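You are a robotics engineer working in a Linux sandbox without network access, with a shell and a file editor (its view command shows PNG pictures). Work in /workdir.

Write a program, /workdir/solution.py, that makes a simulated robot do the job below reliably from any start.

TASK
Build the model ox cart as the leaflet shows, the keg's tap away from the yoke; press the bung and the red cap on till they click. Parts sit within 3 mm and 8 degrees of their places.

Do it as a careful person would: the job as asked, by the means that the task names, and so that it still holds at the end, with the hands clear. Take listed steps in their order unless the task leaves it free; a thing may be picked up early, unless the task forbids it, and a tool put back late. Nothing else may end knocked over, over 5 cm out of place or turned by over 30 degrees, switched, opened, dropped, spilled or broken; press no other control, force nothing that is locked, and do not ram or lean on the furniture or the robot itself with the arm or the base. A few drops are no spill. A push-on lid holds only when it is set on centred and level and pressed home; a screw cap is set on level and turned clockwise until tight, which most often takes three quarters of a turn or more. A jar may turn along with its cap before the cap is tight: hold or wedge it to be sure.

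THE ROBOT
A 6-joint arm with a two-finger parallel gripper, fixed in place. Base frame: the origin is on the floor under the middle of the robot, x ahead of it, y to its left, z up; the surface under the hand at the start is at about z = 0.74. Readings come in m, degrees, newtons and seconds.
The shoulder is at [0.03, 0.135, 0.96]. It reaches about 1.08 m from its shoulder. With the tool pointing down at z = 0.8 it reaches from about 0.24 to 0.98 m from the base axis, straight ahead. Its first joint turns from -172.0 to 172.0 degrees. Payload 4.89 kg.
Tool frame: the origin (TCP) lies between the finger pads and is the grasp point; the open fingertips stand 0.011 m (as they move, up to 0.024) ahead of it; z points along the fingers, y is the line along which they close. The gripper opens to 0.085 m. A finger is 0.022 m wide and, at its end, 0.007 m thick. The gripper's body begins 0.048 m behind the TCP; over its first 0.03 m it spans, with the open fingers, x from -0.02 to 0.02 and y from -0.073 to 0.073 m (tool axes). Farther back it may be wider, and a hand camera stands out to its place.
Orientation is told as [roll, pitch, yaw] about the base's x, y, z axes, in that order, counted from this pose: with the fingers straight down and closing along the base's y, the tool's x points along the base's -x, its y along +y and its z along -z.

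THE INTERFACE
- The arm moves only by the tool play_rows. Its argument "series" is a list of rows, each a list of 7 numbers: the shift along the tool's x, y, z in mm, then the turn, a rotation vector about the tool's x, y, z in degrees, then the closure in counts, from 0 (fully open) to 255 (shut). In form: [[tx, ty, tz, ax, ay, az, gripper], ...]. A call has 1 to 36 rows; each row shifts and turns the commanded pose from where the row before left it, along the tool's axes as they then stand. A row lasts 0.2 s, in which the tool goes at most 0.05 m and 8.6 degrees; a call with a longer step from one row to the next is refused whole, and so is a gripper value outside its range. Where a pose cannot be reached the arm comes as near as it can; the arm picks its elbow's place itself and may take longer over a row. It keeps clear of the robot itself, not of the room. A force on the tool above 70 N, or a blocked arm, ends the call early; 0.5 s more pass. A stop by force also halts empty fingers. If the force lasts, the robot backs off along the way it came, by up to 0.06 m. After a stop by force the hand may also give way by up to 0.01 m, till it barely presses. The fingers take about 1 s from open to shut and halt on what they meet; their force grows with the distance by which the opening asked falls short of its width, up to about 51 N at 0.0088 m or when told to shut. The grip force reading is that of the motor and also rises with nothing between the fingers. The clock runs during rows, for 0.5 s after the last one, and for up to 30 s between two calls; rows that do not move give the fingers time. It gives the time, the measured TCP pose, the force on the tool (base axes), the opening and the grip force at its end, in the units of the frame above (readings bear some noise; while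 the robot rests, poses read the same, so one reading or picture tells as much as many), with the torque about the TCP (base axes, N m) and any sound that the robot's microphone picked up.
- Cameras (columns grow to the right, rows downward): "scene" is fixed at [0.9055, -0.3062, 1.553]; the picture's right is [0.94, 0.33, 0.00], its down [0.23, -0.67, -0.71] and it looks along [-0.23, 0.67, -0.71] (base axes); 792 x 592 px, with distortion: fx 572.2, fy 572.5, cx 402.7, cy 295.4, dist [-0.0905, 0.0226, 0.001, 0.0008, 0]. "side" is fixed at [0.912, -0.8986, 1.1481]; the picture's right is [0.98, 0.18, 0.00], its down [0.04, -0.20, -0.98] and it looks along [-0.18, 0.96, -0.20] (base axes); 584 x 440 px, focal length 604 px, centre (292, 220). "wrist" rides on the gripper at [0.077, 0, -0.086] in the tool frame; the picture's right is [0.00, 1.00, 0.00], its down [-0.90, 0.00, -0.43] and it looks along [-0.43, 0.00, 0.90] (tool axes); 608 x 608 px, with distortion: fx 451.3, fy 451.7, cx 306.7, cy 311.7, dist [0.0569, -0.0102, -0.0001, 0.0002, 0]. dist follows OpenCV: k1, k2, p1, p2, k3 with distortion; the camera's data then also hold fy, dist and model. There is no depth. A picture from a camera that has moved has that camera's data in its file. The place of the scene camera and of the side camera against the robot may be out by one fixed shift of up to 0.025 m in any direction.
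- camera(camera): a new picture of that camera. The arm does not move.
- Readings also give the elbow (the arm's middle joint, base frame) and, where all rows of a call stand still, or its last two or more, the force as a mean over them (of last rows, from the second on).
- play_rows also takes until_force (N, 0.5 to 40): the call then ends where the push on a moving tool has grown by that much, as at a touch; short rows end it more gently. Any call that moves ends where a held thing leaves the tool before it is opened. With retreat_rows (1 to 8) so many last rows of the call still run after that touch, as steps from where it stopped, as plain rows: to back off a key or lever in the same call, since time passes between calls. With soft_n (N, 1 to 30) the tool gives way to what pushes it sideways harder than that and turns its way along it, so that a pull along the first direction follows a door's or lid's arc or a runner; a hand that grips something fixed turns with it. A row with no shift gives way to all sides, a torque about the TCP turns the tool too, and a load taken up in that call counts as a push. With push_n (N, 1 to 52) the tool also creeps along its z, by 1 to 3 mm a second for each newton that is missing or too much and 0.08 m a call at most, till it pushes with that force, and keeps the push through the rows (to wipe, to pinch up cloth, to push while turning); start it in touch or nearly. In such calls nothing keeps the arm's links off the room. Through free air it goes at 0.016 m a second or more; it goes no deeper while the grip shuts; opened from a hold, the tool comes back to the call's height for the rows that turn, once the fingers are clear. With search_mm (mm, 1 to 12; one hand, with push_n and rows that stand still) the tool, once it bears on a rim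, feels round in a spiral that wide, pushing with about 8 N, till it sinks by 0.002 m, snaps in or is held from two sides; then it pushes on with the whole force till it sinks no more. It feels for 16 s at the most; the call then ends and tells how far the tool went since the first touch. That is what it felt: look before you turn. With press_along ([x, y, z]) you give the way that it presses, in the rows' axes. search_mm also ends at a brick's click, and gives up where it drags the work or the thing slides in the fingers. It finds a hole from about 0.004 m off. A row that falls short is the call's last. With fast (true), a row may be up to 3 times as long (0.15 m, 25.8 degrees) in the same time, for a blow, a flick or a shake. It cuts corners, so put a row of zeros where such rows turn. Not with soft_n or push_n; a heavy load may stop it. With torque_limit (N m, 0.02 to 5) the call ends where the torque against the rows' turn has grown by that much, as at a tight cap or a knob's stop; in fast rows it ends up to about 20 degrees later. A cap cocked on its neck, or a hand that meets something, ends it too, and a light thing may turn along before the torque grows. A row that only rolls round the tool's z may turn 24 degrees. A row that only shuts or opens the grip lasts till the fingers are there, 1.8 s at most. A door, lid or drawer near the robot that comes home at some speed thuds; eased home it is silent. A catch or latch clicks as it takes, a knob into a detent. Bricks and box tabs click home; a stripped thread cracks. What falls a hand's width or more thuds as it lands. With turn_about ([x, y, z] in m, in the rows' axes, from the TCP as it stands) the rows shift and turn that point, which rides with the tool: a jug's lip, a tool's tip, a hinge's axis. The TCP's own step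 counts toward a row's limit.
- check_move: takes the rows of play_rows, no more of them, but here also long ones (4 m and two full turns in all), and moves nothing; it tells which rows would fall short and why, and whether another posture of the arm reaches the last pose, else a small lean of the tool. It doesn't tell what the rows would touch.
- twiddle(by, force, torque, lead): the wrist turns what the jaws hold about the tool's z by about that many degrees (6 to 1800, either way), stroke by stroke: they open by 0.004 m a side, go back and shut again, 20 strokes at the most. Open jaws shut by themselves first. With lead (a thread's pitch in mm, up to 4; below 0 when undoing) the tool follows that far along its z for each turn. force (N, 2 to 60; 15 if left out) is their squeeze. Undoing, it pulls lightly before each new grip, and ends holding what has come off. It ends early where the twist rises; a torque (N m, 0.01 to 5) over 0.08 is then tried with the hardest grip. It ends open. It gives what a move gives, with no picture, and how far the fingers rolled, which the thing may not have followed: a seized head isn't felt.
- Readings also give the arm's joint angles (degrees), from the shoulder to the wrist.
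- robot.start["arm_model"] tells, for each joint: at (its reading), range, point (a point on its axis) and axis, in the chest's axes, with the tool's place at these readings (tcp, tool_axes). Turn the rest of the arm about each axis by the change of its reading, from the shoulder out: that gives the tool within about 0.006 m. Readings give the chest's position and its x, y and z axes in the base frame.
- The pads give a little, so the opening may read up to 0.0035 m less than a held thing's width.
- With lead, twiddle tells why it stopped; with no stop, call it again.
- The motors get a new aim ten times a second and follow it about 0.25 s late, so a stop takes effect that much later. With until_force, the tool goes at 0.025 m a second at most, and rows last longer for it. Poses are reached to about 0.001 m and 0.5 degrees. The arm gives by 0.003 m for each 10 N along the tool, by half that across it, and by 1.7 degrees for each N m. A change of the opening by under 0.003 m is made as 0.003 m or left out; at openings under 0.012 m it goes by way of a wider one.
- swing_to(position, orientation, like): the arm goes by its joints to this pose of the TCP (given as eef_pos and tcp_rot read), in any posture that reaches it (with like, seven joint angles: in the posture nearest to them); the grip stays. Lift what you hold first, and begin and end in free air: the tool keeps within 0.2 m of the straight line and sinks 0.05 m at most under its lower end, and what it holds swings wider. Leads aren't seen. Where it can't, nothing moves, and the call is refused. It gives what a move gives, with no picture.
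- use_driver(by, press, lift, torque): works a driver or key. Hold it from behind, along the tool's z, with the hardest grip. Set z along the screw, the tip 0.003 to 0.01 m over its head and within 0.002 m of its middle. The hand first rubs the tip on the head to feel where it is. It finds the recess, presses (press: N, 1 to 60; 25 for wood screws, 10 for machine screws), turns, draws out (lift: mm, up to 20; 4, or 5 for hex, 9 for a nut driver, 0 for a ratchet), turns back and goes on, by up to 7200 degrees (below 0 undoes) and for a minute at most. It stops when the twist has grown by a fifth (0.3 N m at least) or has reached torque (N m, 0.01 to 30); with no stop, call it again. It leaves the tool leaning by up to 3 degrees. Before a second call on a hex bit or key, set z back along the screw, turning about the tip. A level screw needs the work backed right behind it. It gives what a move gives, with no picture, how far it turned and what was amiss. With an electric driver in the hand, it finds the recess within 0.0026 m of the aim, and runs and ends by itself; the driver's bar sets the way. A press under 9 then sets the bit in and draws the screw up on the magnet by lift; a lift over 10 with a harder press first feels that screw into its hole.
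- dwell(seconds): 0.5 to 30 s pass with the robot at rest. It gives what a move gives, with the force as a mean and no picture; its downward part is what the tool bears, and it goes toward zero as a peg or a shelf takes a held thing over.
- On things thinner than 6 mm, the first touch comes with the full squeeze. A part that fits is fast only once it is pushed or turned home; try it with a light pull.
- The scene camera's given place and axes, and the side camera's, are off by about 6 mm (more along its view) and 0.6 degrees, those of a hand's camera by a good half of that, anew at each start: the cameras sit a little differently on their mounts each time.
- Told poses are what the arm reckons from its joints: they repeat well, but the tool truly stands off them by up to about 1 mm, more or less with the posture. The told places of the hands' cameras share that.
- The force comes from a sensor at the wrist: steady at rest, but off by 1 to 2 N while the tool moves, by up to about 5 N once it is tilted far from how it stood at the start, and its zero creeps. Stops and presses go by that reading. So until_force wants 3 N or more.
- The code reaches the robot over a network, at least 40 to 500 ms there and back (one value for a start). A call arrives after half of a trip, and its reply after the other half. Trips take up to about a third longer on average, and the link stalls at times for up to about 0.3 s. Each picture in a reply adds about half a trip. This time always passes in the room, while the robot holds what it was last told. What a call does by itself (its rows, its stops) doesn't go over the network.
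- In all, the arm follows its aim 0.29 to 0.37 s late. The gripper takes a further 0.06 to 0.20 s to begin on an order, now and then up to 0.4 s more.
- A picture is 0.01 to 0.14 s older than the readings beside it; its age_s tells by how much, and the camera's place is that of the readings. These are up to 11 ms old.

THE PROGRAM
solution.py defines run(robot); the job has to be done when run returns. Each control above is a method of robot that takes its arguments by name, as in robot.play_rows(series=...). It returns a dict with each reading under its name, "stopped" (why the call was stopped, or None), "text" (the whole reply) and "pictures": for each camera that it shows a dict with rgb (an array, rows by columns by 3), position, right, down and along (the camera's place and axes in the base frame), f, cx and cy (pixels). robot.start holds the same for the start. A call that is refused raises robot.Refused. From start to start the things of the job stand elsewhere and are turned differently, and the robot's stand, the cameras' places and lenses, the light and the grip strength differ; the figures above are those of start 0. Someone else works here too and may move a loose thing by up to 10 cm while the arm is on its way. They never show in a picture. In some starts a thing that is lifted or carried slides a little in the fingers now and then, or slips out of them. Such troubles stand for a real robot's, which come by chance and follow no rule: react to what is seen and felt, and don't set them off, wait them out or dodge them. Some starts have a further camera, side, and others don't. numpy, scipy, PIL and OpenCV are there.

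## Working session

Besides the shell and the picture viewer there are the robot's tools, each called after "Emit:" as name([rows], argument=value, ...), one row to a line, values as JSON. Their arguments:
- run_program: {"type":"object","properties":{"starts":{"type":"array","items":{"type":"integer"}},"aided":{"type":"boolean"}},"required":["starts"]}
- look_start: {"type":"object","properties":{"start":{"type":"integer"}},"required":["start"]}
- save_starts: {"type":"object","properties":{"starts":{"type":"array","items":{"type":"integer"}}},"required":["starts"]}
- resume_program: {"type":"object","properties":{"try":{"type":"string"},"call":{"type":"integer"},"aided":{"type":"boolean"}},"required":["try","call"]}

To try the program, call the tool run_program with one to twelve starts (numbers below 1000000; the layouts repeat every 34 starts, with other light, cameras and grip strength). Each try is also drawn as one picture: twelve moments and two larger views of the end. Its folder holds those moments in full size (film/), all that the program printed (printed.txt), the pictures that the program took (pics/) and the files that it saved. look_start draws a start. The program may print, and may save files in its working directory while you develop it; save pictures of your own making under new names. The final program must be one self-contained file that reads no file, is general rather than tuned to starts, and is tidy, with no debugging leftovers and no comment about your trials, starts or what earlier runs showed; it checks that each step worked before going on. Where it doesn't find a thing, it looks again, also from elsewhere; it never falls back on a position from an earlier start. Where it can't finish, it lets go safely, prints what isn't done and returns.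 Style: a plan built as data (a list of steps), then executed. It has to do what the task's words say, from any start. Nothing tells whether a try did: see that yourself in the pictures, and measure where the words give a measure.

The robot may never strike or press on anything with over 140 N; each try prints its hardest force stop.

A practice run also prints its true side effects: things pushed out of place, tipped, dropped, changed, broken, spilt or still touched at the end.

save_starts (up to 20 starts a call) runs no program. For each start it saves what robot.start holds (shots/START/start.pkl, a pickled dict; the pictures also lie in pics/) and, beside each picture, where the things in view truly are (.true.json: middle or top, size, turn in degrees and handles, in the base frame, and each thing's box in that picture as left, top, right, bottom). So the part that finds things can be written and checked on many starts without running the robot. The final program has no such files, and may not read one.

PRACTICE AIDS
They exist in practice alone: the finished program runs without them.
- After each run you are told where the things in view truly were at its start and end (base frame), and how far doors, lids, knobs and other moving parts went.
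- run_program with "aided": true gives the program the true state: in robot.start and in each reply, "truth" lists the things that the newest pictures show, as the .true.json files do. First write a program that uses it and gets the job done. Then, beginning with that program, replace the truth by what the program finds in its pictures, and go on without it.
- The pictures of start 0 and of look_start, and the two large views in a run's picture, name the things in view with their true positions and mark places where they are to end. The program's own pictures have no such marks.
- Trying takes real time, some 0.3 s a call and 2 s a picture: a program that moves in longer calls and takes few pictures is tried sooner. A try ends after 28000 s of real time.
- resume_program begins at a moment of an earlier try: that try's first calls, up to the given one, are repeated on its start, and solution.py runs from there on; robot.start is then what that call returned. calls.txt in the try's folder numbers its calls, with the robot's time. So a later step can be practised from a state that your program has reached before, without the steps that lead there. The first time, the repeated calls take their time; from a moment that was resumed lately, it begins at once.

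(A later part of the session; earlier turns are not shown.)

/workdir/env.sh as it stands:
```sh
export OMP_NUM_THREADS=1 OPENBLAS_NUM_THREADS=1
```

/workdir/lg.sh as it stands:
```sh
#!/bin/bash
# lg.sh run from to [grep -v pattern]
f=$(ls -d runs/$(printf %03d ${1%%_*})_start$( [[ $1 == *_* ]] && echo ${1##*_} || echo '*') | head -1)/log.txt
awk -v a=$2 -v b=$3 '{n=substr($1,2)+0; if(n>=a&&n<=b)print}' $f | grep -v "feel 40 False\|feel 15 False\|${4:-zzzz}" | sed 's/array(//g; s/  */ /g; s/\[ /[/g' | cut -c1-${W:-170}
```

Emit:
run_program(starts=[32,66,3,5,64,24,19,27,28,48], aided=true)

```text
start 32: the program ran to its end; ended at 1273 s after 525 calls; force stops 0; side effects: none; picture: runs/024_start32/film.png
truly, at the start (base frame, m): cart frame middle [0.623, 0.546, 0.803], turned 43.0 degrees; cart wheel middle [0.344, 0.402, 0.805], turned -38.0 degrees; linchpin middle [0.513, 0.362, 0.746], turned -120.0 degrees; cart wheel middle [0.391, 0.462, 0.805], turned -38.0 degrees; linchpin middle [0.55, 0.749, 0.746], turned -8.0 degrees; stake middle [0.378, 0.756, 0.799], turned -51.0 degrees; stake middle [0.409, 0.718, 0.799], turned -51.0 degrees; stake middle [0.441, 0.679, 0.799], turned -51.0 degrees; stake middle [0.339, 0.725, 0.799], turned -51.0 degrees; stake middle [0.371, 0.686, 0.799], turned -51.0 degrees; stake middle [0.402, 0.647, 0.799], turned -51.0 degrees; keg saddle middle [0.459, 0.301, 0.756], turned -55.0 degrees; keg saddle middle [0.987, 0.247, 0.756], turned -168.0 degrees; little keg middle [0.753, 0.478, 0.768], turned -154.0 degrees; yoke middle [0.902, 0.131, 0.788], turned -45.0 degrees; bung middle [0.731, 0.108, 0.749], turned 114.0 degrees
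truly, at the end (base frame, m): cart frame middle [0.623, 0.546, 0.803], turned 43.0 degrees; cart wheel middle [0.544, 0.564, 0.817], turned 43.0 degrees; linchpin middle [0.653, 0.449, 0.825], turned -137.0 degrees; cart wheel middle [0.636, 0.466, 0.817], turned -137.0 degrees; stake middle [0.516, 0.501, 0.875], turned 58.0 degrees; stake middle [0.619, 0.485, 0.875], turned 133.0 degrees; stake middle [0.665, 0.529, 0.875], turned 58.0 degrees; stake middle [0.571, 0.442, 0.875], turned 59.0 degrees; stake middle [0.562, 0.545, 0.875], turned 133.0 degrees; stake middle [0.609, 0.589, 0.875], turned 58.0 degrees; keg saddle middle [0.611, 0.534, 0.849], turned -137.0 degrees; keg saddle middle [0.569, 0.496, 0.849], turned -137.0 degrees; little keg middle [0.581, 0.507, 0.88], turned 43.0 degrees; yoke middle [0.902, 0.131, 0.788], turned -45.0 degrees; bung middle [0.59, 0.515, 0.913], turned 40.0 degrees; yoke cap middle [0.685, 0.148, 0.75], turned 123.0 degrees
fit bung: the arm was stopped on its way
fit yoke: the hand can't get at the yoke
fit yoke: the hand can't get at the yoke
fit yoke: the hand can't get at the yoke
fit yoke: the hand can't get at the yoke
fit yoke: the hand can't get at the yoke
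fit yoke: the hand can't get at the yoke
fit yoke: the hand can't get at the yoke
fit yoke: the hand can't get at the yoke
fit yoke: the hand can't get at the yoke
fit yoke: the hand can't get at the yoke
Not done: fit yoke, fit cap, press cap, check cart

start 66: the program ran to its end; ended at 2327 s after 1148 calls; force stops 0; side effects: ox keg on the floor; picture: runs/024_start66/film.png
truly, at the start (base frame, m): cart frame middle [0.623, 0.546, 0.803], turned 43.0 degrees; cart wheel middle [0.344, 0.402, 0.805], turned -38.0 degrees; linchpin middle [0.513, 0.362, 0.746], turned -120.0 degrees; cart wheel middle [0.391, 0.462, 0.805], turned -38.0 degrees; linchpin middle [0.55, 0.749, 0.746], turned -8.0 degrees; stake middle [0.378, 0.756, 0.799], turned -51.0 degrees; stake middle [0.409, 0.718, 0.799], turned -51.0 degrees; stake middle [0.441, 0.679, 0.799], turned -51.0 degrees; stake middle [0.339, 0.725, 0.799], turned -51.0 degrees; stake middle [0.371, 0.686, 0.799], turned -51.0 degrees; stake middle [0.402, 0.647, 0.799], turned -51.0 degrees; keg saddle middle [0.459, 0.301, 0.756], turned -55.0 degrees; keg saddle middle [0.987, 0.247, 0.756], turned -168.0 degrees; little keg middle [0.753, 0.478, 0.768], turned -154.0 degrees; yoke middle [0.902, 0.131, 0.788], turned -45.0 degrees; bung middle [0.731, 0.108, 0.749], turned 114.0 degrees
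truly, at the end (base frame, m): cart frame middle [0.623, 0.546, 0.803], turned 43.0 degrees; cart wheel middle [0.544, 0.564, 0.817], turned 43.0 degrees; linchpin middle [0.653, 0.448, 0.825], turned -133.0 degrees; cart wheel middle [0.636, 0.466, 0.817], turned -137.0 degrees; linchpin middle [0.528, 0.581, 0.825], turned 26.0 degrees; stake middle [0.378, 0.756, 0.799], turned -51.0 degrees; stake middle [0.409, 0.718, 0.799], turned -51.0 degrees; stake middle [0.441, 0.679, 0.799], turned -51.0 degrees; stake middle [0.339, 0.725, 0.799], turned -51.0 degrees; stake middle [0.371, 0.686, 0.799], turned -51.0 degrees; stake middle [0.402, 0.647, 0.799], turned -51.0 degrees; keg saddle middle [0.611, 0.534, 0.849], turned -137.0 degrees; keg saddle middle [0.569, 0.496, 0.849], turned -137.0 degrees; little keg middle [-0.023, 0.437, 0.029], turned 166.0 degrees; yoke middle [0.902, 0.131, 0.788], turned -45.0 degrees; bung middle [0.731, 0.108, 0.749], turned 114.0 degrees
fit keg: the arm was stopped on its way
fit keg: a keg is not to be seen
fit keg: a keg is not to be seen
fit keg: a keg is not to be seen
fit keg: a keg is not to be seen
fit keg: a keg is not to be seen
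fit keg: a keg is not to be seen
fit keg: a keg is not to be seen
fit keg: a keg is not to be seen
fit keg: a keg is not to be seen
Not done: fit keg, fit bung, press bung, check cart, fit stake, fit stake, fit stake, fit stake, fit stake, fit stake, fit yoke, fit cap, press cap, check cart

start 3: the program ran to its end; ended at 1251 s after 467 calls; force stops 0; side effects: none; picture: runs/024_start3/film.png
truly, at the start (base frame, m): cart frame middle [0.485, 0.555, 0.803], turned -134.0 degrees; cart wheel middle [0.221, 0.608, 0.805], turned -38.0 degrees; linchpin middle [0.109, 0.723, 0.746], turned -27.0 degrees; cart wheel middle [0.268, 0.668, 0.805], turned -38.0 degrees; linchpin middle [0.35, 0.937, 0.746], turned 83.0 degrees; stake middle [0.294, 0.878, 0.799], turned -44.0 degrees; stake middle [0.33, 0.844, 0.799], turned -44.0 degrees; stake middle [0.366, 0.809, 0.799], turned -44.0 degrees; stake middle [0.26, 0.842, 0.799], turned -44.0 degrees; stake middle [0.296, 0.808, 0.799], turned -44.0 degrees; stake middle [0.332, 0.773, 0.799], turned -44.0 degrees; keg saddle middle [0.553, 0.262, 0.756], turned 173.0 degrees; keg saddle middle [0.819, 0.148, 0.756], turned -67.0 degrees; little keg middle [0.705, 0.206, 0.768], turned 158.0 degrees; yoke middle [0.831, 0.272, 0.788], turned -45.0 degrees; bung middle [0.793, 0.479, 0.749], turned -18.0 degrees
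truly, at the end (base frame, m): cart frame middle [0.485, 0.555, 0.803], turned -134.0 degrees; cart wheel middle [0.564, 0.541, 0.817], turned 46.0 degrees; linchpin middle [0.582, 0.524, 0.825], turned -133.0 degrees; cart wheel middle [0.468, 0.634, 0.817], turned 46.0 degrees; linchpin middle [0.451, 0.651, 0.825], turned 17.0 degrees; stake middle [0.501, 0.514, 0.875], turned 61.0 degrees; stake middle [0.546, 0.558, 0.875], turned -44.0 degrees; stake middle [0.532, 0.662, 0.875], turned -89.0 degrees; stake middle [0.442, 0.57, 0.875], turned -55.0 degrees; stake middle [0.486, 0.616, 0.875], turned -44.0 degrees; stake middle [0.59, 0.604, 0.875], turned -119.0 degrees; keg saddle middle [0.536, 0.608, 0.849], turned 46.0 degrees; keg saddle middle [0.498, 0.567, 0.849], turned -134.0 degrees; little keg middle [0.524, 0.596, 0.88], turned -134.0 degrees; yoke middle [0.391, 0.459, 0.84], turned -134.0 degrees; bung middle [0.516, 0.587, 0.913], turned -4.0 degrees
check cart: the keg is out of place
The ox cart is built.

start 5: the program ran to its end; ended at 1204 s after 472 calls; force stops 0; side effects: none; picture: runs/024_start5/film.png
truly, at the start (base frame, m): cart frame middle [0.576, 0.429, 0.803], turned -43.0 degrees; cart wheel middle [0.236, 0.522, 0.805], turned -44.0 degrees; linchpin middle [0.205, 0.794, 0.746], turned 34.0 degrees; cart wheel middle [0.289, 0.577, 0.805], turned -44.0 degrees; linchpin middle [0.154, 0.537, 0.746], turned -146.0 degrees; stake middle [0.311, 0.743, 0.799], turned -33.0 degrees; stake middle [0.353, 0.716, 0.799], turned -33.0 degrees; stake middle [0.395, 0.689, 0.799], turned -33.0 degrees; stake middle [0.284, 0.701, 0.799], turned -33.0 degrees; stake middle [0.326, 0.674, 0.799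], turned -33.0 degrees; stake middle [0.368, 0.647, 0.799], turned -33.0 degrees; keg saddle middle [0.96, 0.185, 0.756], turned 10.0 degrees; keg saddle middle [0.701, 0.192, 0.763], turned -45.0 degrees; little keg middle [0.909, 0.3, 0.769], turned 119.0 degrees; yoke middle [0.831, 0.131, 0.788], turned -45.0 degrees; bung middle [0.669, 0.12, 0.749], turned 120.0 degrees
truly, at the end (base frame, m): cart frame middle [0.576, 0.429, 0.803], turned -43.0 degrees; cart wheel middle [0.497, 0.411, 0.817], turned 137.0 degrees; linchpin middle [0.481, 0.393, 0.825], turned 108.0 degrees; cart wheel middle [0.589, 0.509, 0.817], turned 137.0 degrees; linchpin middle [0.606, 0.527, 0.825], turned -13.0 degrees; stake middle [0.469, 0.473, 0.875], turned -43.0 degrees; stake middle [0.562, 0.387, 0.875], turned -28.0 degrees; stake middle [0.571, 0.49, 0.875], turned 47.0 degrees; stake middle [0.515, 0.43, 0.875], turned 47.0 degrees; stake middle [0.524, 0.533, 0.875], turned -42.0 degrees; stake middle [0.618, 0.447, 0.875], turned -28.0 degrees; keg saddle middle [0.522, 0.48, 0.849], turned -43.0 degrees; keg saddle middle [0.563, 0.441, 0.849], turned 137.0 degrees; little keg middle [0.535, 0.467, 0.88], turned -43.0 degrees; yoke middle [0.675, 0.338, 0.84], turned -43.0 degrees; bung middle [0.544, 0.459, 0.913], turned -133.0 degrees
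The ox cart is built.

start 64: the program ran to its end; ended at 1298 s after 497 calls; force stops 1, the hardest at 70 N; side effects: none; picture: runs/024_start64/film.png
truly, at the start (base frame, m): cart frame middle [0.504, 0.402, 0.803], turned 152.0 degrees; cart wheel middle [0.22, 0.543, 0.805], turned -59.0 degrees; linchpin middle [0.615, 0.589, 0.746], turned -45.0 degrees; cart wheel middle [0.285, 0.582, 0.805], turned -59.0 degrees; linchpin middle [0.658, 0.63, 0.746], turned -165.0 degrees; stake middle [0.325, 0.785, 0.799], turned -49.0 degrees; stake middle [0.358, 0.748, 0.799], turned -49.0 degrees; stake middle [0.392, 0.71, 0.799], turned -49.0 degrees; stake middle [0.288, 0.752, 0.799], turned -49.0 degrees; stake middle [0.321, 0.715, 0.799], turned -49.0 degrees; stake middle [0.354, 0.677, 0.799], turned -49.0 degrees; keg saddle middle [0.898, 0.106, 0.756], turned 9.0 degrees; keg saddle middle [0.883, 0.275, 0.756], turned -141.0 degrees; little keg middle [0.762, 0.27, 0.787], turned -45.0 degrees; yoke middle [0.831, 0.131, 0.788], turned -45.0 degrees; bung middle [0.92, 0.196, 0.749], turned -48.0 degrees
truly, at the end (base frame, m): cart frame middle [0.504, 0.402, 0.803], turned 152.0 degrees; cart wheel middle [0.512, 0.322, 0.817], turned -28.0 degrees; linchpin middle [0.587, 0.463, 0.825], turned 47.0 degrees; cart wheel middle [0.575, 0.44, 0.817], turned -28.0 degrees; linchpin middle [0.502, 0.3, 0.825], turned -153.0 degrees; stake middle [0.469, 0.375, 0.875], turned 167.0 degrees; stake middle [0.58, 0.315, 0.875], turned 152.0 degrees; stake middle [0.563, 0.417, 0.875], turned -118.0 degrees; stake middle [0.525, 0.344, 0.875], turned -117.0 degrees; stake middle [0.506, 0.448, 0.875], turned 166.0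 degrees; stake middle [0.62, 0.387, 0.875], turned 167.0 degrees; keg saddle middle [0.519, 0.395, 0.849], turned 152.0 degrees; keg saddle middle [0.569, 0.368, 0.849], turned 152.0 degrees; little keg middle [0.556, 0.376, 0.88], turned 152.0 degrees; yoke middle [0.385, 0.465, 0.84], turned 152.0 degrees; bung middle [0.545, 0.382, 0.913], turned -99.0 degrees
press bung: the bung is not where it was
The ox cart is built.

start 24: the program ran to its end; ended at 1221 s after 470 calls; force stops 0; side effects: none; picture: runs/024_start24/film.png
truly, at the start (base frame, m): cart frame middle [0.668, 0.431, 0.803], turned -50.0 degrees; cart wheel middle [0.344, 0.486, 0.805], turned -44.0 degrees; linchpin middle [0.472, 0.601, 0.746], turned -63.0 degrees; cart wheel middle [0.397, 0.541, 0.805], turned -44.0 degrees; linchpin middle [0.301, 0.696, 0.746], turned 106.0 degrees; stake middle [0.484, 0.833, 0.799], turned -63.0 degrees; stake middle [0.507, 0.788, 0.799], turned -63.0 degrees; stake middle [0.53, 0.744, 0.799], turned -63.0 degrees; stake middle [0.44, 0.81, 0.799], turned -63.0 degrees; stake middle [0.462, 0.765, 0.799], turned -63.0 degrees; stake middle [0.485, 0.721, 0.799], turned -63.0 degrees; keg saddle middle [0.742, 0.197, 0.756], turned 158.0 degrees; keg saddle middle [0.742, 0.117, 0.756], turned 38.0 degrees; little keg middle [0.936, 0.319, 0.788], turned 117.0 degrees; yoke middle [1.006, 0.158, 0.788], turned -49.0 degrees; bung middle [0.806, 0.508, 0.749], turned -56.0 degrees
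truly, at the end (base frame, m): cart frame middle [0.668, 0.431, 0.803], turned -50.0 degrees; cart wheel middle [0.587, 0.421, 0.817], turned 130.0 degrees; linchpin middle [0.709, 0.525, 0.825], turned -55.0 degrees; cart wheel middle [0.69, 0.509, 0.817], turned 130.0 degrees; linchpin middle [0.568, 0.405, 0.825], turned 131.0 degrees; stake middle [0.566, 0.487, 0.875], turned 9.0 degrees; stake middle [0.628, 0.541, 0.875], turned -140.0 degrees; stake middle [0.711, 0.443, 0.875], turned -33.0 degrees; stake middle [0.608, 0.439, 0.875], turned 42.0 degrees; stake middle [0.649, 0.391, 0.875], turned -33.0 degrees; stake middle [0.67, 0.492, 0.875], turned 78.0 degrees; keg saddle middle [0.657, 0.444, 0.849], turned 130.0 degrees; keg saddle middle [0.62, 0.486, 0.849], turned 131.0 degrees; little keg middle [0.63, 0.474, 0.88], turned -49.0 degrees; yoke middle [0.755, 0.328, 0.84], turned -50.0 degrees; bung middle [0.638, 0.465, 0.913], turned 177.0 degrees
fit cap: the arm was stopped on its way
The ox cart is built.

start 19: the program ran to its end; ended at 1519 s after 583 calls; force stops 1, the hardest at 70 N; side effects: none; picture: runs/024_start19/film.png
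truly, at the start (base frame, m): cart frame middle [0.431, 0.516, 0.803], turned -142.0 degrees; cart wheel middle [0.185, 0.59, 0.805], turned -36.0 degrees; linchpin middle [0.326, 0.702, 0.746], turned 178.0 degrees; cart wheel middle [0.23, 0.651, 0.805], turned -36.0 degrees; linchpin middle [0.253, 0.733, 0.746], turned -169.0 degrees; stake middle [0.302, 0.902, 0.799], turned -8.0 degrees; stake middle [0.352, 0.895, 0.799], turned -8.0 degrees; stake middle [0.401, 0.888, 0.799], turned -8.0 degrees; stake middle [0.296, 0.852, 0.799], turned -8.0 degrees; stake middle [0.345, 0.845, 0.799], turned -8.0 degrees; stake middle [0.395, 0.838, 0.799], turned -8.0 degrees; keg saddle middle [0.661, 0.506, 0.747], turned -116.0 degrees; keg saddle middle [0.702, 0.52, 0.756], turned -143.0 degrees; little keg middle [0.616, 0.456, 0.768], turned 164.0 degrees; yoke middle [0.814, 0.246, 0.788], turned -49.0 degrees; bung middle [0.852, 0.2, 0.749], turned 66.0 degrees
truly, at the end (base frame, m): cart frame middle [0.431, 0.516, 0.803], turned -142.0 degrees; cart wheel middle [0.507, 0.491, 0.817], turned 39.0 degrees; linchpin middle [0.41, 0.615, 0.825], turned -14.0 degrees; cart wheel middle [0.424, 0.596, 0.817], turned 38.0 degrees; linchpin middle [0.523, 0.473, 0.825], turned 12.0 degrees; stake middle [0.441, 0.473, 0.875], turned 173.0 degrees; stake middle [0.39, 0.536, 0.875], turned 158.0 degrees; stake middle [0.491, 0.512, 0.875], turned 53.0 degrees; stake middle [0.441, 0.576, 0.875], turned -52.0 degrees; stake middle [0.541, 0.551, 0.875], turned -96.0 degrees; stake middle [0.49, 0.616, 0.875], turned 8.0 degrees; keg saddle middle [0.488, 0.562, 0.849], turned -142.0 degrees; keg saddle middle [0.444, 0.527, 0.849], turned 38.0 degrees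; little keg middle [0.476, 0.552, 0.88], turned -141.0 degrees; yoke middle [0.325, 0.432, 0.84], turned -141.0 degrees; bung middle [0.466, 0.545, 0.913], turned -51.0 degrees
fit pin: the pin did not come along
The ox cart is built.

start 27: the program ran to its end; ended at 1362 s after 680 calls; force stops 0; side effects: none; picture: runs/024_start27/film.png
truly, at the start (base frame, m): cart frame middle [0.528, 0.417, 0.803], turned 17.0 degrees; cart wheel middle [0.258, 0.528, 0.805], turned -52.0 degrees; linchpin middle [0.152, 0.598, 0.746], turned 130.0 degrees; cart wheel middle [0.318, 0.575, 0.805], turned -52.0 degrees; linchpin middle [0.346, 0.696, 0.746], turned 18.0 degrees; stake middle [0.378, 0.871, 0.799], turned -57.0 degrees; stake middle [0.405, 0.829, 0.799], turned -57.0 degrees; stake middle [0.432, 0.787, 0.799], turned -57.0 degrees; stake middle [0.336, 0.844, 0.799], turned -57.0 degrees; stake middle [0.363, 0.802, 0.799], turned -57.0 degrees; stake middle [0.39, 0.76, 0.799], turned -57.0 degrees; keg saddle middle [0.604, 0.127, 0.756], turned -2.0 degrees; keg saddle middle [0.848, 0.048, 0.756], turned 156.0 degrees; little keg middle [0.798, 0.305, 0.787], turned -45.0 degrees; yoke middle [0.866, 0.166, 0.788], turned -45.0 degrees; bung middle [0.917, 0.277, 0.749], turned 80.0 degrees
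truly, at the end (base frame, m): cart frame middle [0.529, 0.417, 0.803], turned 17.0 degrees; cart wheel middle [0.506, 0.339, 0.817], turned -163.0 degrees; linchpin middle [0.513, 0.317, 0.825], turned 36.0 degrees; cart wheel middle [0.465, 0.468, 0.817], turned -162.0 degrees; linchpin middle [0.458, 0.491, 0.825], turned 33.0 degrees; stake middle [0.378, 0.871, 0.799], turned -57.0 degrees; stake middle [0.405, 0.829, 0.799], turned -57.0 degrees; stake middle [0.432, 0.787, 0.799], turned -57.0 degrees; stake middle [0.336, 0.844, 0.799], turned -57.0 degrees; stake middle [0.363, 0.802, 0.799], turned -57.0 degrees; stake middle [0.39, 0.76, 0.799], turned -57.0 degrees; keg saddle middle [0.513, 0.412, 0.849], turned -163.0 degrees; keg saddle middle [0.46, 0.395, 0.849], turned 17.0 degrees; little keg middle [0.483, 0.402, 0.88], turned 17.0 degrees; yoke middle [0.866, 0.166, 0.788], turned -45.0 degrees; bung middle [0.495, 0.406, 0.921], turned -116.0 degrees
fit pin: the arm was stopped on its way
fit bung: the bung does not go in
press bung: the bung did not click
press bung: the bung did not click
press bung: the bung did not click
press bung: the bung did not click
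press bung: the bung did not click
press bung: the bung did not click
press bung: the bung did not click
press bung: the bung did not click
press bung: the bung did not click
press bung: the bung did not click
Not done: press bung, check cart, fit stake, fit stake, fit stake, fit stake, fit stake, fit stake, fit yoke, fit cap, press cap, check cart

start 28: the program ran to its end; ended at 1356 s after 542 calls; force stops 0; side effects: none; picture: runs/024_start28/film.png
truly, at the start (base frame, m): cart frame middle [0.488, 0.372, 0.803], turned -48.0 degrees; cart wheel middle [0.192, 0.508, 0.805], turned -74.0 degrees; linchpin middle [0.256, 0.379, 0.746], turned -160.0 degrees; cart wheel middle [0.265, 0.529, 0.805], turned -74.0 degrees; linchpin middle [0.392, 0.212, 0.746], turned 106.0 degrees; stake middle [0.413, 0.781, 0.799], turned -52.0 degrees; stake middle [0.443, 0.741, 0.799], turned -52.0 degrees; stake middle [0.474, 0.702, 0.799], turned -52.0 degrees; stake middle [0.373, 0.75, 0.799], turned -52.0 degrees; stake middle [0.404, 0.711, 0.799], turned -52.0 degrees; stake middle [0.434, 0.671, 0.799], turned -52.0 degrees; keg saddle middle [0.819, 0.001, 0.756], turned 179.0 degrees; keg saddle middle [0.62, 0.117, 0.756], turned 59.0 degrees; little keg middle [0.656, 0.187, 0.786], turned -55.0 degrees; yoke middle [0.795, 0.095, 0.788], turned -45.0 degrees; bung middle [0.82, 0.232, 0.749], turned 174.0 degrees
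truly, at the end (base frame, m): cart frame middle [0.488, 0.372, 0.803], turned -48.0 degrees; cart wheel middle [0.408, 0.361, 0.817], turned 132.0 degrees; linchpin middle [0.525, 0.468, 0.825], turned -18.0 degrees; cart wheel middle [0.508, 0.451, 0.817], turned 132.0 degrees; linchpin middle [0.391, 0.345, 0.825], turned 102.0 degrees; stake middle [0.428, 0.379, 0.875], turned 42.0 degrees; stake middle [0.471, 0.331, 0.875], turned -48.0 degrees; stake middle [0.445, 0.48, 0.875], turned -33.0 degrees; stake middle [0.385, 0.426, 0.875], turned -48.0 degrees; stake middle [0.489, 0.433, 0.875], turned 42.0 degrees; stake middle [0.531, 0.386, 0.875], turned -33.0 degrees; keg saddle middle [0.439, 0.427, 0.849], turned 132.0 degrees; keg saddle middle [0.477, 0.386, 0.849], turned -48.0 degrees; little keg middle [0.45, 0.416, 0.88], turned -48.0 degrees; yoke middle [0.579, 0.273, 0.84], turned -48.0 degrees; bung middle [0.458, 0.407, 0.913], turned -110.0 degrees
fit pin: the frame is not where it was
fit bung: the hand can't get at the bung
The ox cart is built.

start 48: the program ran to its end; ended at 1194 s after 421 calls; force stops 0; side effects: none; picture: runs/024_start48/film.png
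truly, at the start (base frame, m): cart frame middle [0.498, 0.369, 0.803], turned -154.0 degrees; cart wheel middle [0.215, 0.504, 0.805], turned -68.0 degrees; linchpin middle [0.681, 0.571, 0.746], turned -120.0 degrees; cart wheel middle [0.285, 0.532, 0.805], turned -68.0 degrees; linchpin middle [0.388, 0.572, 0.746], turned -18.0 degrees; stake middle [0.31, 0.795, 0.799], turned -33.0 degrees; stake middle [0.352, 0.768, 0.799], turned -33.0 degrees; stake middle [0.394, 0.742, 0.799], turned -33.0 degrees; stake middle [0.283, 0.753, 0.799], turned -33.0 degrees; stake middle [0.325, 0.726, 0.799], turned -33.0 degrees; stake middle [0.368, 0.699, 0.799], turned -33.0 degrees; keg saddle middle [0.944, 0.216, 0.756], turned -154.0 degrees; keg saddle middle [0.888, 0.036, 0.756], turned -76.0 degrees; little keg middle [0.715, 0.244, 0.787], turned -35.0 degrees; yoke middle [0.805, 0.118, 0.788], turned -35.0 degrees; bung middle [0.806, 0.31, 0.749], turned -24.0 degrees
truly, at the end (base frame, m): cart frame middle [0.498, 0.369, 0.803], turned -154.0 degrees; cart wheel middle [0.567, 0.328, 0.817], turned -154.0 degrees; linchpin middle [0.579, 0.305, 0.825], turned -148.0 degrees; cart wheel middle [0.51, 0.449, 0.817], turned -154.0 degrees; linchpin middle [0.499, 0.47, 0.825], turned -35.0 degrees; stake middle [0.499, 0.324, 0.875], turned -140.0 degrees; stake middle [0.557, 0.351, 0.875], turned -64.0 degrees; stake middle [0.613, 0.379, 0.875], turned -139.0 degrees; stake middle [0.463, 0.397, 0.875], turned -110.0 degrees; stake middle [0.521, 0.425, 0.875], turned -65.0 degrees; stake middle [0.578, 0.453, 0.875], turned -110.0 degrees; keg saddle middle [0.564, 0.401, 0.849], turned 26.0 degrees; keg saddle middle [0.513, 0.377, 0.849],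 turned -154.0 degrees; little keg middle [0.551, 0.394, 0.88], turned -155.0 degrees; yoke middle [0.377, 0.31, 0.84], turned -154.0 degrees; bung middle [0.54, 0.389, 0.914], turned -15.0 degrees
The ox cart is built.
```

```bash
cd /workdir; . ./env.sh; for s in 32 66 27; do echo == $s; grep -n "PRINT\|nudge\|TEXT" runs/024_start$s/log.txt | cut -c1-220 | head -30; done
```

```text
== 32
139:[271 p71 981s]   TEXT stopped in row 4: the held thing left the tool; the commanded pose is now the measured one [] [-0.6, -2.8, 0.2]
140:[271 p71 981s] PRINT fit bung: the arm was stopped on its way
165:[314 p79 1085s]   TEXT None ['heard: snap'] [-0.6, -0.4, 31.2]
245:[426 p101 1303s] PRINT fit yoke: the hand can't get at the yoke
248:[428 p101 1305s] PRINT fit yoke: the hand can't get at the yoke
251:[457 p114 1338s] PRINT fit yoke: the hand can't get at the yoke
254:[459 p114 1340s] PRINT fit yoke: the hand can't get at the yoke
257:[461 p114 1342s] PRINT fit yoke: the hand can't get at the yoke
260:[489 p127 1374s] PRINT fit yoke: the hand can't get at the yoke
263:[491 p127 1376s] PRINT fit yoke: the hand can't get at the yoke
266:[493 p127 1378s] PRINT fit yoke: the hand can't get at the yoke
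269:[521 p140 1410s] PRINT fit yoke: the hand can't get at the yoke
272:[523 p140 1412s] PRINT fit yoke: the hand can't get at the yoke
274:[525 p140 1414s] PRINT Not done: fit yoke, fit cap, press cap, check cart
== 66
128:[249 p66 937s]   TEXT stopped in row 8: the held thing left the tool; the commanded pose is now the measured one ['heard: thud'] [0.2, 1.0, 0.1]
129:[249 p66 937s] PRINT fit keg: the arm was stopped on its way
130:[250 p66 938s]   TEXT None ['heard: thud'] [0.4, 1.1, 0.7]
138:[340 p109 1087s] PRINT fit keg: a keg is not to be seen
146:[457 p165 1242s] PRINT fit keg: a keg is not to be seen
156:[548 p208 1372s] PRINT fit keg: a keg is not to be seen
165:[639 p251 1506s] PRINT fit keg: a keg is not to be seen
175:[756 p307 1679s] PRINT fit keg: a keg is not to be seen
184:[847 p350 1820s] PRINT fit keg: a keg is not to be seen
193:[938 p393 1960s] PRINT fit keg: a keg is not to be seen
203:[1055 p449 2135s] PRINT fit keg: a keg is not to be seen
210:[1146 p492 2277s] PRINT fit keg: a keg is not to be seen
212:[1148 p492 2281s] PRINT Not done: fit keg, fit bung, press bung, check cart, fit stake, fit stake, fit stake, fit stake, fit stake, fit stake, fit yoke, fit cap, press cap, check cart
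== 27
63:[109 p33 547s]   TEXT stopped in row 12: the held thing left the tool; the commanded pose is now the measured one ['heard: thud'] [1.4, -3.5, 0.5]
64:[109 p33 547s] PRINT fit pin: the arm was stopped on its way
191:[351 p87 1179s] PRINT fit bung: the bung does not go in
223:[403 p95 1272s] PRINT press bung: the bung did not click
239:[423 p97 1303s] PRINT press bung: the bung did not click
256:[473 p112 1367s] PRINT press bung: the bung did not click
273:[494 p114 1402s] PRINT press bung: the bung did not click
290:[515 p116 1437s] PRINT press bung: the bung did not click
307:[565 p131 1506s] PRINT press bung: the bung did not click
324:[586 p133 1542s] PRINT press bung: the bung did not click
341:[607 p135 1578s] PRINT press bung: the bung did not click
358:[657 p150 1650s] PRINT press bung: the bung did not click
375:[678 p152 1689s] PRINT press bung: the bung did not click
377:[680 p152 1691s] PRINT Not done: press bung, check cart, fit stake, fit stake, fit stake, fit stake, fit stake, fit stake, fit yoke, fit cap, press cap, check cart
```

```bash
cd /workdir; . ./env.sh; python score.py 24
```

```text
024_start19 wheel2:1.5/90 linchpin2:1.3/5 stake6:1.2/0 saddle2:0.6/0 keg1:0.7/0 yoke1:0.6/0 bung1:1.0/0
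024_start24 wheel2:1.6/90 linchpin2:1.3/4 stake6:1.1/0 saddle2:1.0/0 keg1:1.2/0 yoke1:0.9/0 bung1:0.9/0
024_start27 wheel2:1.6/90 linchpin2:1.1/5 stake6:444.9/0 saddle2:0.8/0 keg1:8.5/23 yoke1:361.6/0 bung1:12.2/0
024_start28 wheel2:1.3/90 linchpin2:1.7/5 stake6:1.3/0 saddle2:1.4/0 keg1:1.8/0 yoke1:1.7/0 bung1:1.6/0
024_start3 wheel2:1.1/90 linchpin2:0.8/3 stake6:1.3/0 saddle2:1.2/0 keg1:0.6/1 yoke1:1.4/0 bung1:0.4/1
024_start32 wheel2:1.1/90 linchpin2:1.5/5 stake6:1.1/0 saddle2:0.7/0 keg1:0.5/0 yoke1:541.0/0 bung1:0.3/1
024_start48 wheel2:1.1/90 linchpin2:1.2/4 stake6:1.1/0 saddle2:0.7/0 keg1:1.7/0 yoke1:1.3/0 bung1:1.8/0
024_start5 wheel2:1.1/90 linchpin2:0.7/5 stake6:1.1/0 saddle2:1.4/0 keg1:1.0/0 yoke1:1.4/0 bung1:1.1/1
024_start64 wheel2:1.1/90 linchpin2:1.4/5 stake6:1.2/0 saddle2:1.0/0 keg1:1.9/0 yoke1:0.9/0 bung1:1.7/0
024_start66 wheel2:1.1/90 linchpin2:1.6/4 stake6:294.6/0 saddle2:0.6/0 keg1:1046.1/151 yoke1:540.8/0 bung1:461.2/90
```

```bash
cd /workdir; . ./env.sh; W=190 ./lg.sh 24_66 215 260; echo; W=190 ./lg.sh 24_27 265 425; echo;  W=190 ./lg.sh 24_32 420 432
```

```text
[219 p60 851s] spot keg 3 0.8 [0.01 -0.08 0.4 -0.18 -0.24 0.1 ]
[219 p60 856s] take keg [274.29 600.7 768.02] cost 1.3 tilt 23 22 ((0, 0, 0), [0. , 0.38, 0.92]), 57) open 68 68
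[222 p61 866s] refit keg True 0.84 [0.29 0.32 -0.55 -0.06 0.28 0.1 ]
[225 p61 872s] feel 8 False before [-0.12 0.3 0.41] after [-0.19 -0.29 -0.26 0.03 0.01 -0.13] [-0.1 0.9 1. ]
[227 p61 877s] held 56.8 [0.2 0.7 -0.6] [-0.29 0. -0.17 -0. -0.06 0. ]
[229 p62 883s] sight 0.73 4 [-0.06 0. -0.38 -0.02 0.08 -0.06]
[231 p62 890s] feel 7 False before [-0.35 -0.06 0.05] after [-0.4 0.62 1.57 -0.11 0.12 0.09] [0.3 -1.5 2.2]
[240 p65 911s] spot keg 3 0.82 [0.1 -0.44 -0.31 0.03 -0.14 -0.31]
[240 p65 911s] take keg [274.69 600.21 767.69] cost 1.3 tilt 23 22 ((0, 0, 0), [0. , 0.92, 0.38]), 57) open 68 68
[243 p66 922s] refit keg True 0.86 [0.2 0.31 -0.17 -0. 0.02 0.18]
[246 p66 928s] feel 8 False before [0.04 0.02 0.45] after [0.32 0.05 0.53 0.09 0.12 0.1 ] [0.4 1.2 1.2]
[248 p66 934s] held 56.8 [0.3 0.7 -0.4] [0.11 -0. -0.09 -0. -0.08 -0. ]
[249 p66 937s] TEXT stopped in row 8: the held thing left the tool; the commanded pose is now the measured one ['heard: thud'] [0.2, 1.0, 0.1]
[249 p66 937s] PRINT fit keg: the arm was stopped on its way
[250 p66 938s] TEXT None ['heard: thud'] [0.4, 1.1, 0.7]
[251 p66 939s] feel 10 False before [-0.1 -0.2 0.3] after [0.1 -0.1 0. 0.11 -0.09 -0.11] [0.7 0.7 0.3]
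[258 p69 953s] spot keg 3 0.0 [-0.06 0.55 0.51 -0.35 0.02 -5.76]

[265 p68 955s] feel 9 True before [-0.44 0.09 -0.13] after [-0.25 0.09 9.52 -0.01 -0. 0. ] [-0.8 -3. 2.6]
[266 p68 958s] bear [-0.31 -2.39 12.5 ] [0.2 0.2 -0.7 0.22 -0.03 0.05] [-1.2 -4.3 10.9]
[267 p68 961s] bear [-0.32 -2.38 19.5 ] [-0.1 0. -0.5 0.27 -0.19 -0.04] [-0.1 -4.4 15.7]
[271 p69 970s] refit keg True 0.89 [0.63 0.67 -0.26 0.26 0.09 0.07]
[271 p69 970s] sits bung False 0.04 [0.02 -0.54 7.1 ] [0.36 0.12 0. ]
[276 p71 979s] spot bung 2 0.26 [-17.48 29.72 -16.42 -9.35 -5.62 -27.84]
[276 p71 979s] refit keg False 0.0 [0. 0. 0. 0. 0. 0.]
[276 p71 979s] sits bung False 0.0 [0.02 -0.54 7.1 ] [0.36 0.12 0. ]
[280 p73 985s] spot bung 2 0.5 [-124.26 -10.88 -166.57 37.94 -120.89 -127.4 ]
[286 p76 1007s] spot bung 3 0.84 [-7.68 29.44 -63.64 -49.71 116.66 123.03]
[290 p78 1032s] spot bung 2 0.88 [-0.24 -0.72 0.27 -1.78 8.06 -0.29]
[290 p78 1052s] take bung [474.79 437.16 851.97] cost 3.9 tilt 1 0 ((0, 0, 13.5), [0., 1., 0.]), 18) open 29 29
[292 p79 1066s] refit bung True 0.63 [0.59 0.29 0. 0.04 0.03 0.79]
[295 p79 1070s] feel 8 False before [-0.11 -0.36 -0.11] after [0.35 -0.32 -0.26 0.13 -0.18 0.03] [0.1 0.7 0.7]
[297 p79 1075s] held 17.5 [-0.4 1.3 0.6] [-0.44 -0. -0.18 0. 0.06 -0. ]
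[300 p80 1084s] sight 0.89 4 [0.06 -0.05 -0.7 0.03 1.85 -0.07]
[302 p80 1088s] feel 7 False before [-0.22 0.22 0.03] after [-0.91 0.12 0.75 -0.2 0.15 -0.27] [-1.1 -0.2 4.7]
[309 p82 1097s] spot bung 2 0.93 [-0.4 0.74 0.9 0.01 0.23 -0.06]
[309 p82 1098s] take bung [223.63 700.84 748.58] cost 8.8 tilt 60 30 ((0, 0, 11), [0., 1., 0.]), 18) open 29 29
[312 p83 1104s] refit bung True 0.92 [0.03 0.01 -0.05 0.04 -0.49 -0.27]
[315 p83 1108s] feel 8 False before [-0.27 0.65 0.42] after [0.72 0.52 -0.11 0.02 0.19 0.13] [0.5 -5.6 0.2]
[317 p83 1111s] held 17.3 [1.3 -5.8 0.1] [0.35 -0. 0.57 0. -0.19 -0. ]
[320 p84 1121s] sight 0.85 4 [-0.27 0.01 2.48 -0.13 -1.08 0.06]
[320 p84 1121s] refit keg True 0.83 [0.55 -1.64 0.11 1.21 0.41 0.23]
[323 p84 1128s] feel 9 True before [0.03 0.16 -0.4 ] after [0.58 0.33 10.42 -0.48 -0.29 -0.21] [-1.1 4.1 1.6]
[324 p84 1130s] bear [-1.41 3.11 12.7 ] [0.6 -0.8 -0.2 0.19 0.06 0. ] [-1.9 3.2 11.7]
[325 p84 1132s] bear [-1.35 2.94 19.69] [0. -0.7 -0.3 -0.07 -0.11 0.05] [-1. 4.1 16.4]
[327 p84 1136s] feel 25 False before [0.3 -0.7 0.3] after [-0.25 -0.27 0.13 0.42 0.18 0.3 ] [-0.8 3.8 0.1]
[328 p85 1137s] sight 0.89 4 [-0.02 -0.02 0.01 -0.05 0.07 0.04]
[328 p85 1137s] refit keg True 0.85 [0.6 -0.31 -0.73 -0.87 -0.39 0.11]
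[331 p85 1143s] feel 12 True before [-0.09 -0.36 0.27] after [-0.02 -0.28 10.48 0.21 -0.08 0.34] [-1.1 4.2 1.9]
[332 p85 1145s] bear [-0.39 3.29 12.3 ] [0.2 0.4 -0.2 -0.22 0.02 -0.45] [-1.5 3. 9.7]
[333 p85 1147s] bear [-0.38 3.23 19.3 ] [0. -0.2 -0.1 0.03 -0.08 0.05] [-1.7 4.5 19. ]
[335 p85 1150s] feel 25 False before [0.2 0.1 0.3] after [-0.03 0.09 -0.52 0.2 0.28 -0.35] [-1.3 3.5 0.7]
[336 p86 1151s] sight 0.9 4 [-0.01 -0.01 0.02 -0.01 0.04 0.02]
[336 p86 1151s] refit keg True 0.85 [0. 0.38 0.29 0.07 0.1 0.03]
[339 p86 1157s] feel 15 True before [-0.12 0.29 -0.46] after [-0.16 0.44 10.44 -0.12 -0.11 -0.36] [-1.4 4.2 2.4]
[340 p86 1159s] bear [-0.77 4.08 13. ] [0.3 -0.5 -0.2 0.07 0.11 0.45] [-1. 5.4 12.1]
[341 p86 1161s] bear [-0.75 4. 20. ] [0.1 0.1 -0.2 -0.07 -0.11 0.05] [-2.3 5.4 18.8]
[343 p86 1164s] feel 25 False before [0.1 0.1 0.3] after [-0.18 -0.79 -0.46 0. 0.49 0.06] [-1.1 4.3 0.5]
[344 p87 1165s] sight 0.87 4 [-0.01 -0. 0. -0.01 0.12 0.02]
[344 p87 1166s] refit keg True 0.85 [0.79 -0.01 0.03 -0.84 -0.25 -0.06]
[347 p87 1172s] feel 20 True before [0.19 0.12 -0.05] after [-0.02 0.52 10.42 -0.06 -0.04 0.1 ] [-0.1 4.3 2.2]
[348 p87 1174s] bear [-0.62 4.05 13.2 ] [0.3 -0.2 -0.2 -0.14 -0.23 -0. ] [-1.8 4.8 12.5]
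[349 p87 1176s] bear [-0.63 4.08 20.2 ] [0.2 0.3 -0.1 -0.1 -0.03 0. ] [-2.7 4.4 19.9]
[351 p87 1179s] feel 25 False before [0. 0.2 0.1] after [0.57 0.67 -0.68 0.18 -0.14 0.2 ] [-2.3 3.7 0.3]
[351 p87 1179s] PRINT fit bung: the bung does not go in
[355 p88 1189s] sight 0.98 4 [0.06 -0. -0.02 0.08 0.49 -0.04]
[357 p88 1194s] feel 7 False before [0.17 0.04 -0.17] after [0.04 0.06 1.75 0.16 0.19 -0.06] [0.5 -5.8 5.9]
[364 p90 1205s] spot bung 2 0.94 [-0.39 -0.23 -0.41 -0. -0.1 -0.02]
[364 p90 1206s] take bung [223.23 700.73 748.43] cost 8.9 tilt 60 30 ((0, 0, 11), [0., 1., 0.]), 18) open 29 29
[367 p91 1212s] refit bung True 0.9 [0.07 0.04 0.05 0.01 -0.69 -0.16]
[370 p91 1215s] feel 8 False before [-0.14 0.25 0.13] after [-0.3 -0.04 1.38 0.22 0.17 0.2 ] [1.2 -4.9 1.1]
[372 p91 1219s] held 17.3 [1.8 -5.6 0.9] [-1.43 0. 0.35 -0. -0.07 0. ]
[375 p92 1227s] sight 0.93 4 [0.18 -0.14 0.01 0.34 0.47 -0.21]
[375 p92 1227s] refit keg True 0.84 [0.41 0.9 0.6 -0.92 -0.44 -0.22]
[378 p92 1233s] feel 9 True before [0.04 -0.16 0.15] after [-0.09 0.08 10.02 0.34 0.17 -0.1 ] [-0.7 -3.6 2. ]
[379 p92 1236s] bear [-1.21 -2.75 12.8 ] [0. 0.6 -0.1 -0.14 -0.23 0.1 ] [-2.3 -4. 11.4]
[380 p92 1238s] bear [-1.28 -2.61 19.8 ] [0.4 0.3 -0.3 0.22 -0.02 -0.05] [-3.1 -5.3 20.4]
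[384 p93 1243s] refit keg True 0.84 [0.8 0.42 -0.32 -1.27 -0.17 -0.06]
[384 p93 1243s] sits bung True 0.91 [0.38 -0.01 8.11] [0.44 2.96 0. ]
[387 p94 1246s] refit keg True 0.85 [0.06 -0.35 -0.14 -0.4 -0.29 -0.07]
[387 p94 1246s] sits bung True 0.88 [0.12 0.03 6.28] [0.17 -2.6 -0. ]
[390 p94 1250s] feel 4 True before [-0.08 -0.45 0.12] after [-0.22 -0.54 10.97 0.2 0.22 -0.22] [-1.4 0.2 2.1]
[391 p94 1252s] bear [0. 0.6 13.2] [0.2 0.2 -0.2 0.05 -0.19 -0. ] [-2.5 -0.3 11.8]
[392 p94 1254s] bear [0. 0.6 20.2] [0. 0.1 -0.2 0.08 -0.29 -0. ] [-2.2 -0.5 20.7]
[393 p94 1256s] bear [0. 0.6 27.2] [-0.1 -0.1 -0.1 0.12 -0.07 -0. ] [-1.3 0. 24.4]
[394 p94 1258s] bear [0. 0.6 34.2] [0.1 0.2 0.1 0.05 -0.19 -0. ] [-2.8 -0.4 35.1]
[395 p94 1259s] bear [0. 0.6 41.2] [-0.1 -0.1 0. 0.05 -0.19 -0. ] [-1.3 -0.1 39.4]
[396 p94 1261s] bear [0. 0.6 48.2] [0. 0.1 -0.1 0.05 -0.19 -0. ] [-2. -0.3 48.2]
[397 p94 1263s] bear [0. 0.6 55.2] [-0.2 -0.1 -0.1 0.15 -0.17 -0. ] [-0.7 0.1 54.4]
[398 p94 1265s] bear [0. 0.6 55.2] [0. 0. 0. 0. 0. 0.] [-1.4 0.3 56.7]
[399 p94 1267s] bear [0. 0.6 55.2] [-0.1 -0.1 0. 0. 0. 0. ] [-0.7 0.4 54.4]
[403 p95 1272s] refit keg True 0.84 [0.2 0.71 -0.27 1.19 0.37 0.02]
[403 p95 1272s] sits bung True 0.9 [-0.13 -0.04 8.15] [-0.09 0.74 0. ]
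[403 p95 1272s] PRINT press bung: the bung did not click
[405 p95 1274s] feel 10 False before [0.1 0. 0. ] after [-0.2 0.1 -0.3 -0. -0. -0. ] [-0.5 0.7 0.4]
[407 p96 1276s] refit keg True 0.86 [0.03 -0.19 0.06 -0.48 -0.06 -0. ]
[407 p96 1276s] sits bung True 0.87 [0.07 -0.02 7.07] [0.04 -3.06 -0. ]
[410 p96 1280s] feel 4 True before [0.18 -0.18 -0.12] after [0.3 0.15 9.83 -0.18 -0.28 0.31] [-0.3 0.3 2.1]
[411 p96 1283s] bear [-0.8 0.7 13.2] [0.3 0.3 -0.2 0.05 -0.19 0. ] [-1.2 -0.1 11.6]
[412 p96 1285s] bear [-0.8 0.7 20.2] [0. 0.1 -0.2 0.15 -0.17 0. ] [-1.5 -0.2 20.1]
[413 p96 1287s] bear [-0.8 0.7 27.2] [0.5 -0.6 -0.2 0.12 -0.07 0. ] [-2.6 0.1 26.5]
[414 p96 1289s] bear [-0.8 0.7 34.2] [-0.1 0.2 -0.1 -0.02 -0.32 0. ] [-1.5 0.2 32.5]
[415 p96 1290s] bear [-0.8 0.7 41.2] [0.1 0.2 -0.1 0.03 -0.1 0. ] [-2.2 -0.6 41. ]
[416 p96 1292s] bear [-0.8 0.7 48.2] [0. 0. -0.1 0.15 -0.17 0. ] [-1.3 0.4 47.3]
[417 p96 1294s] bear [-0.8 0.7 55.2] [0.1 0. 0. 0.05 -0.19 0. ] [-2.5 -0.2 55.9]
[418 p96 1296s] bear [-0.8 0.7 55.2] [0.1 0. 0. 0. 0. 0. ] [-2. -0.1 55.9]
[419 p96 1298s] bear [-0.8 0.7 55.2] [-0.1 0. 0. 0.03 -0.1 0. ] [-0.1 0.6 53.8]
[423 p97 1302s] refit keg True 0.82 [1.68 0.66 0.17 0.05 -0.12 -0.03]
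[423 p97 1303s] sits bung True 0.89 [-0.04 0.05 7.27] [-0.15 0.04 -0. ]
[423 p97 1303s] PRINT press bung: the bung did not click
[425 p97 1304s] feel 10 False before [0. 0.1 0. ] after [0. -0.8 -0.2 0. -0. 0. ] [-1.1 0.5 0.5]

[420 p100 1292s] sight 0.74 4 [0.05 0.3 0.05 -0.29 -0.01 -0. ]
[420 p100 1292s] refit frame True 0.71 [0.14 -0.25 -0.09 0.05 0.04 -0.01]
[423 p100 1298s] feel 9 False before [0.17 0.13 0.07] after [0.1 0.5 2.5 -0.15 -0.1 -0. ] [0.5 -0.5 4.6]
[426 p101 1302s] refit frame True 0.69 [0.07 -0.03 -0.15 0.01 0.03 0. ]
[426 p101 1302s] sits stake True 0.68 [-0.25 -0.17 1.24] [0.09 0.05 -0. ]
[426 p101 1303s] plan yoke yoke {} False [901. 131. 787.]
[426 p101 1303s] PRINT fit yoke: the hand can't get at the yoke
[428 p101 1305s] feel 10 False before [0. 0. 0.9] after [-0.3 -0.1 -0.2 0.05 0.08 0. ] [0.5 0.1 -0.5]
[428 p101 1305s] plan yoke yoke {} False [901. 131. 787.]
[428 p101 1305s] PRINT fit yoke: the hand can't get at the yoke
[430 p101 1307s] feel 10 False before [0. 0. 0.1] after [0.1 0. -0.1 0. 0. 0. ] [0.3 0. -0.1]
```

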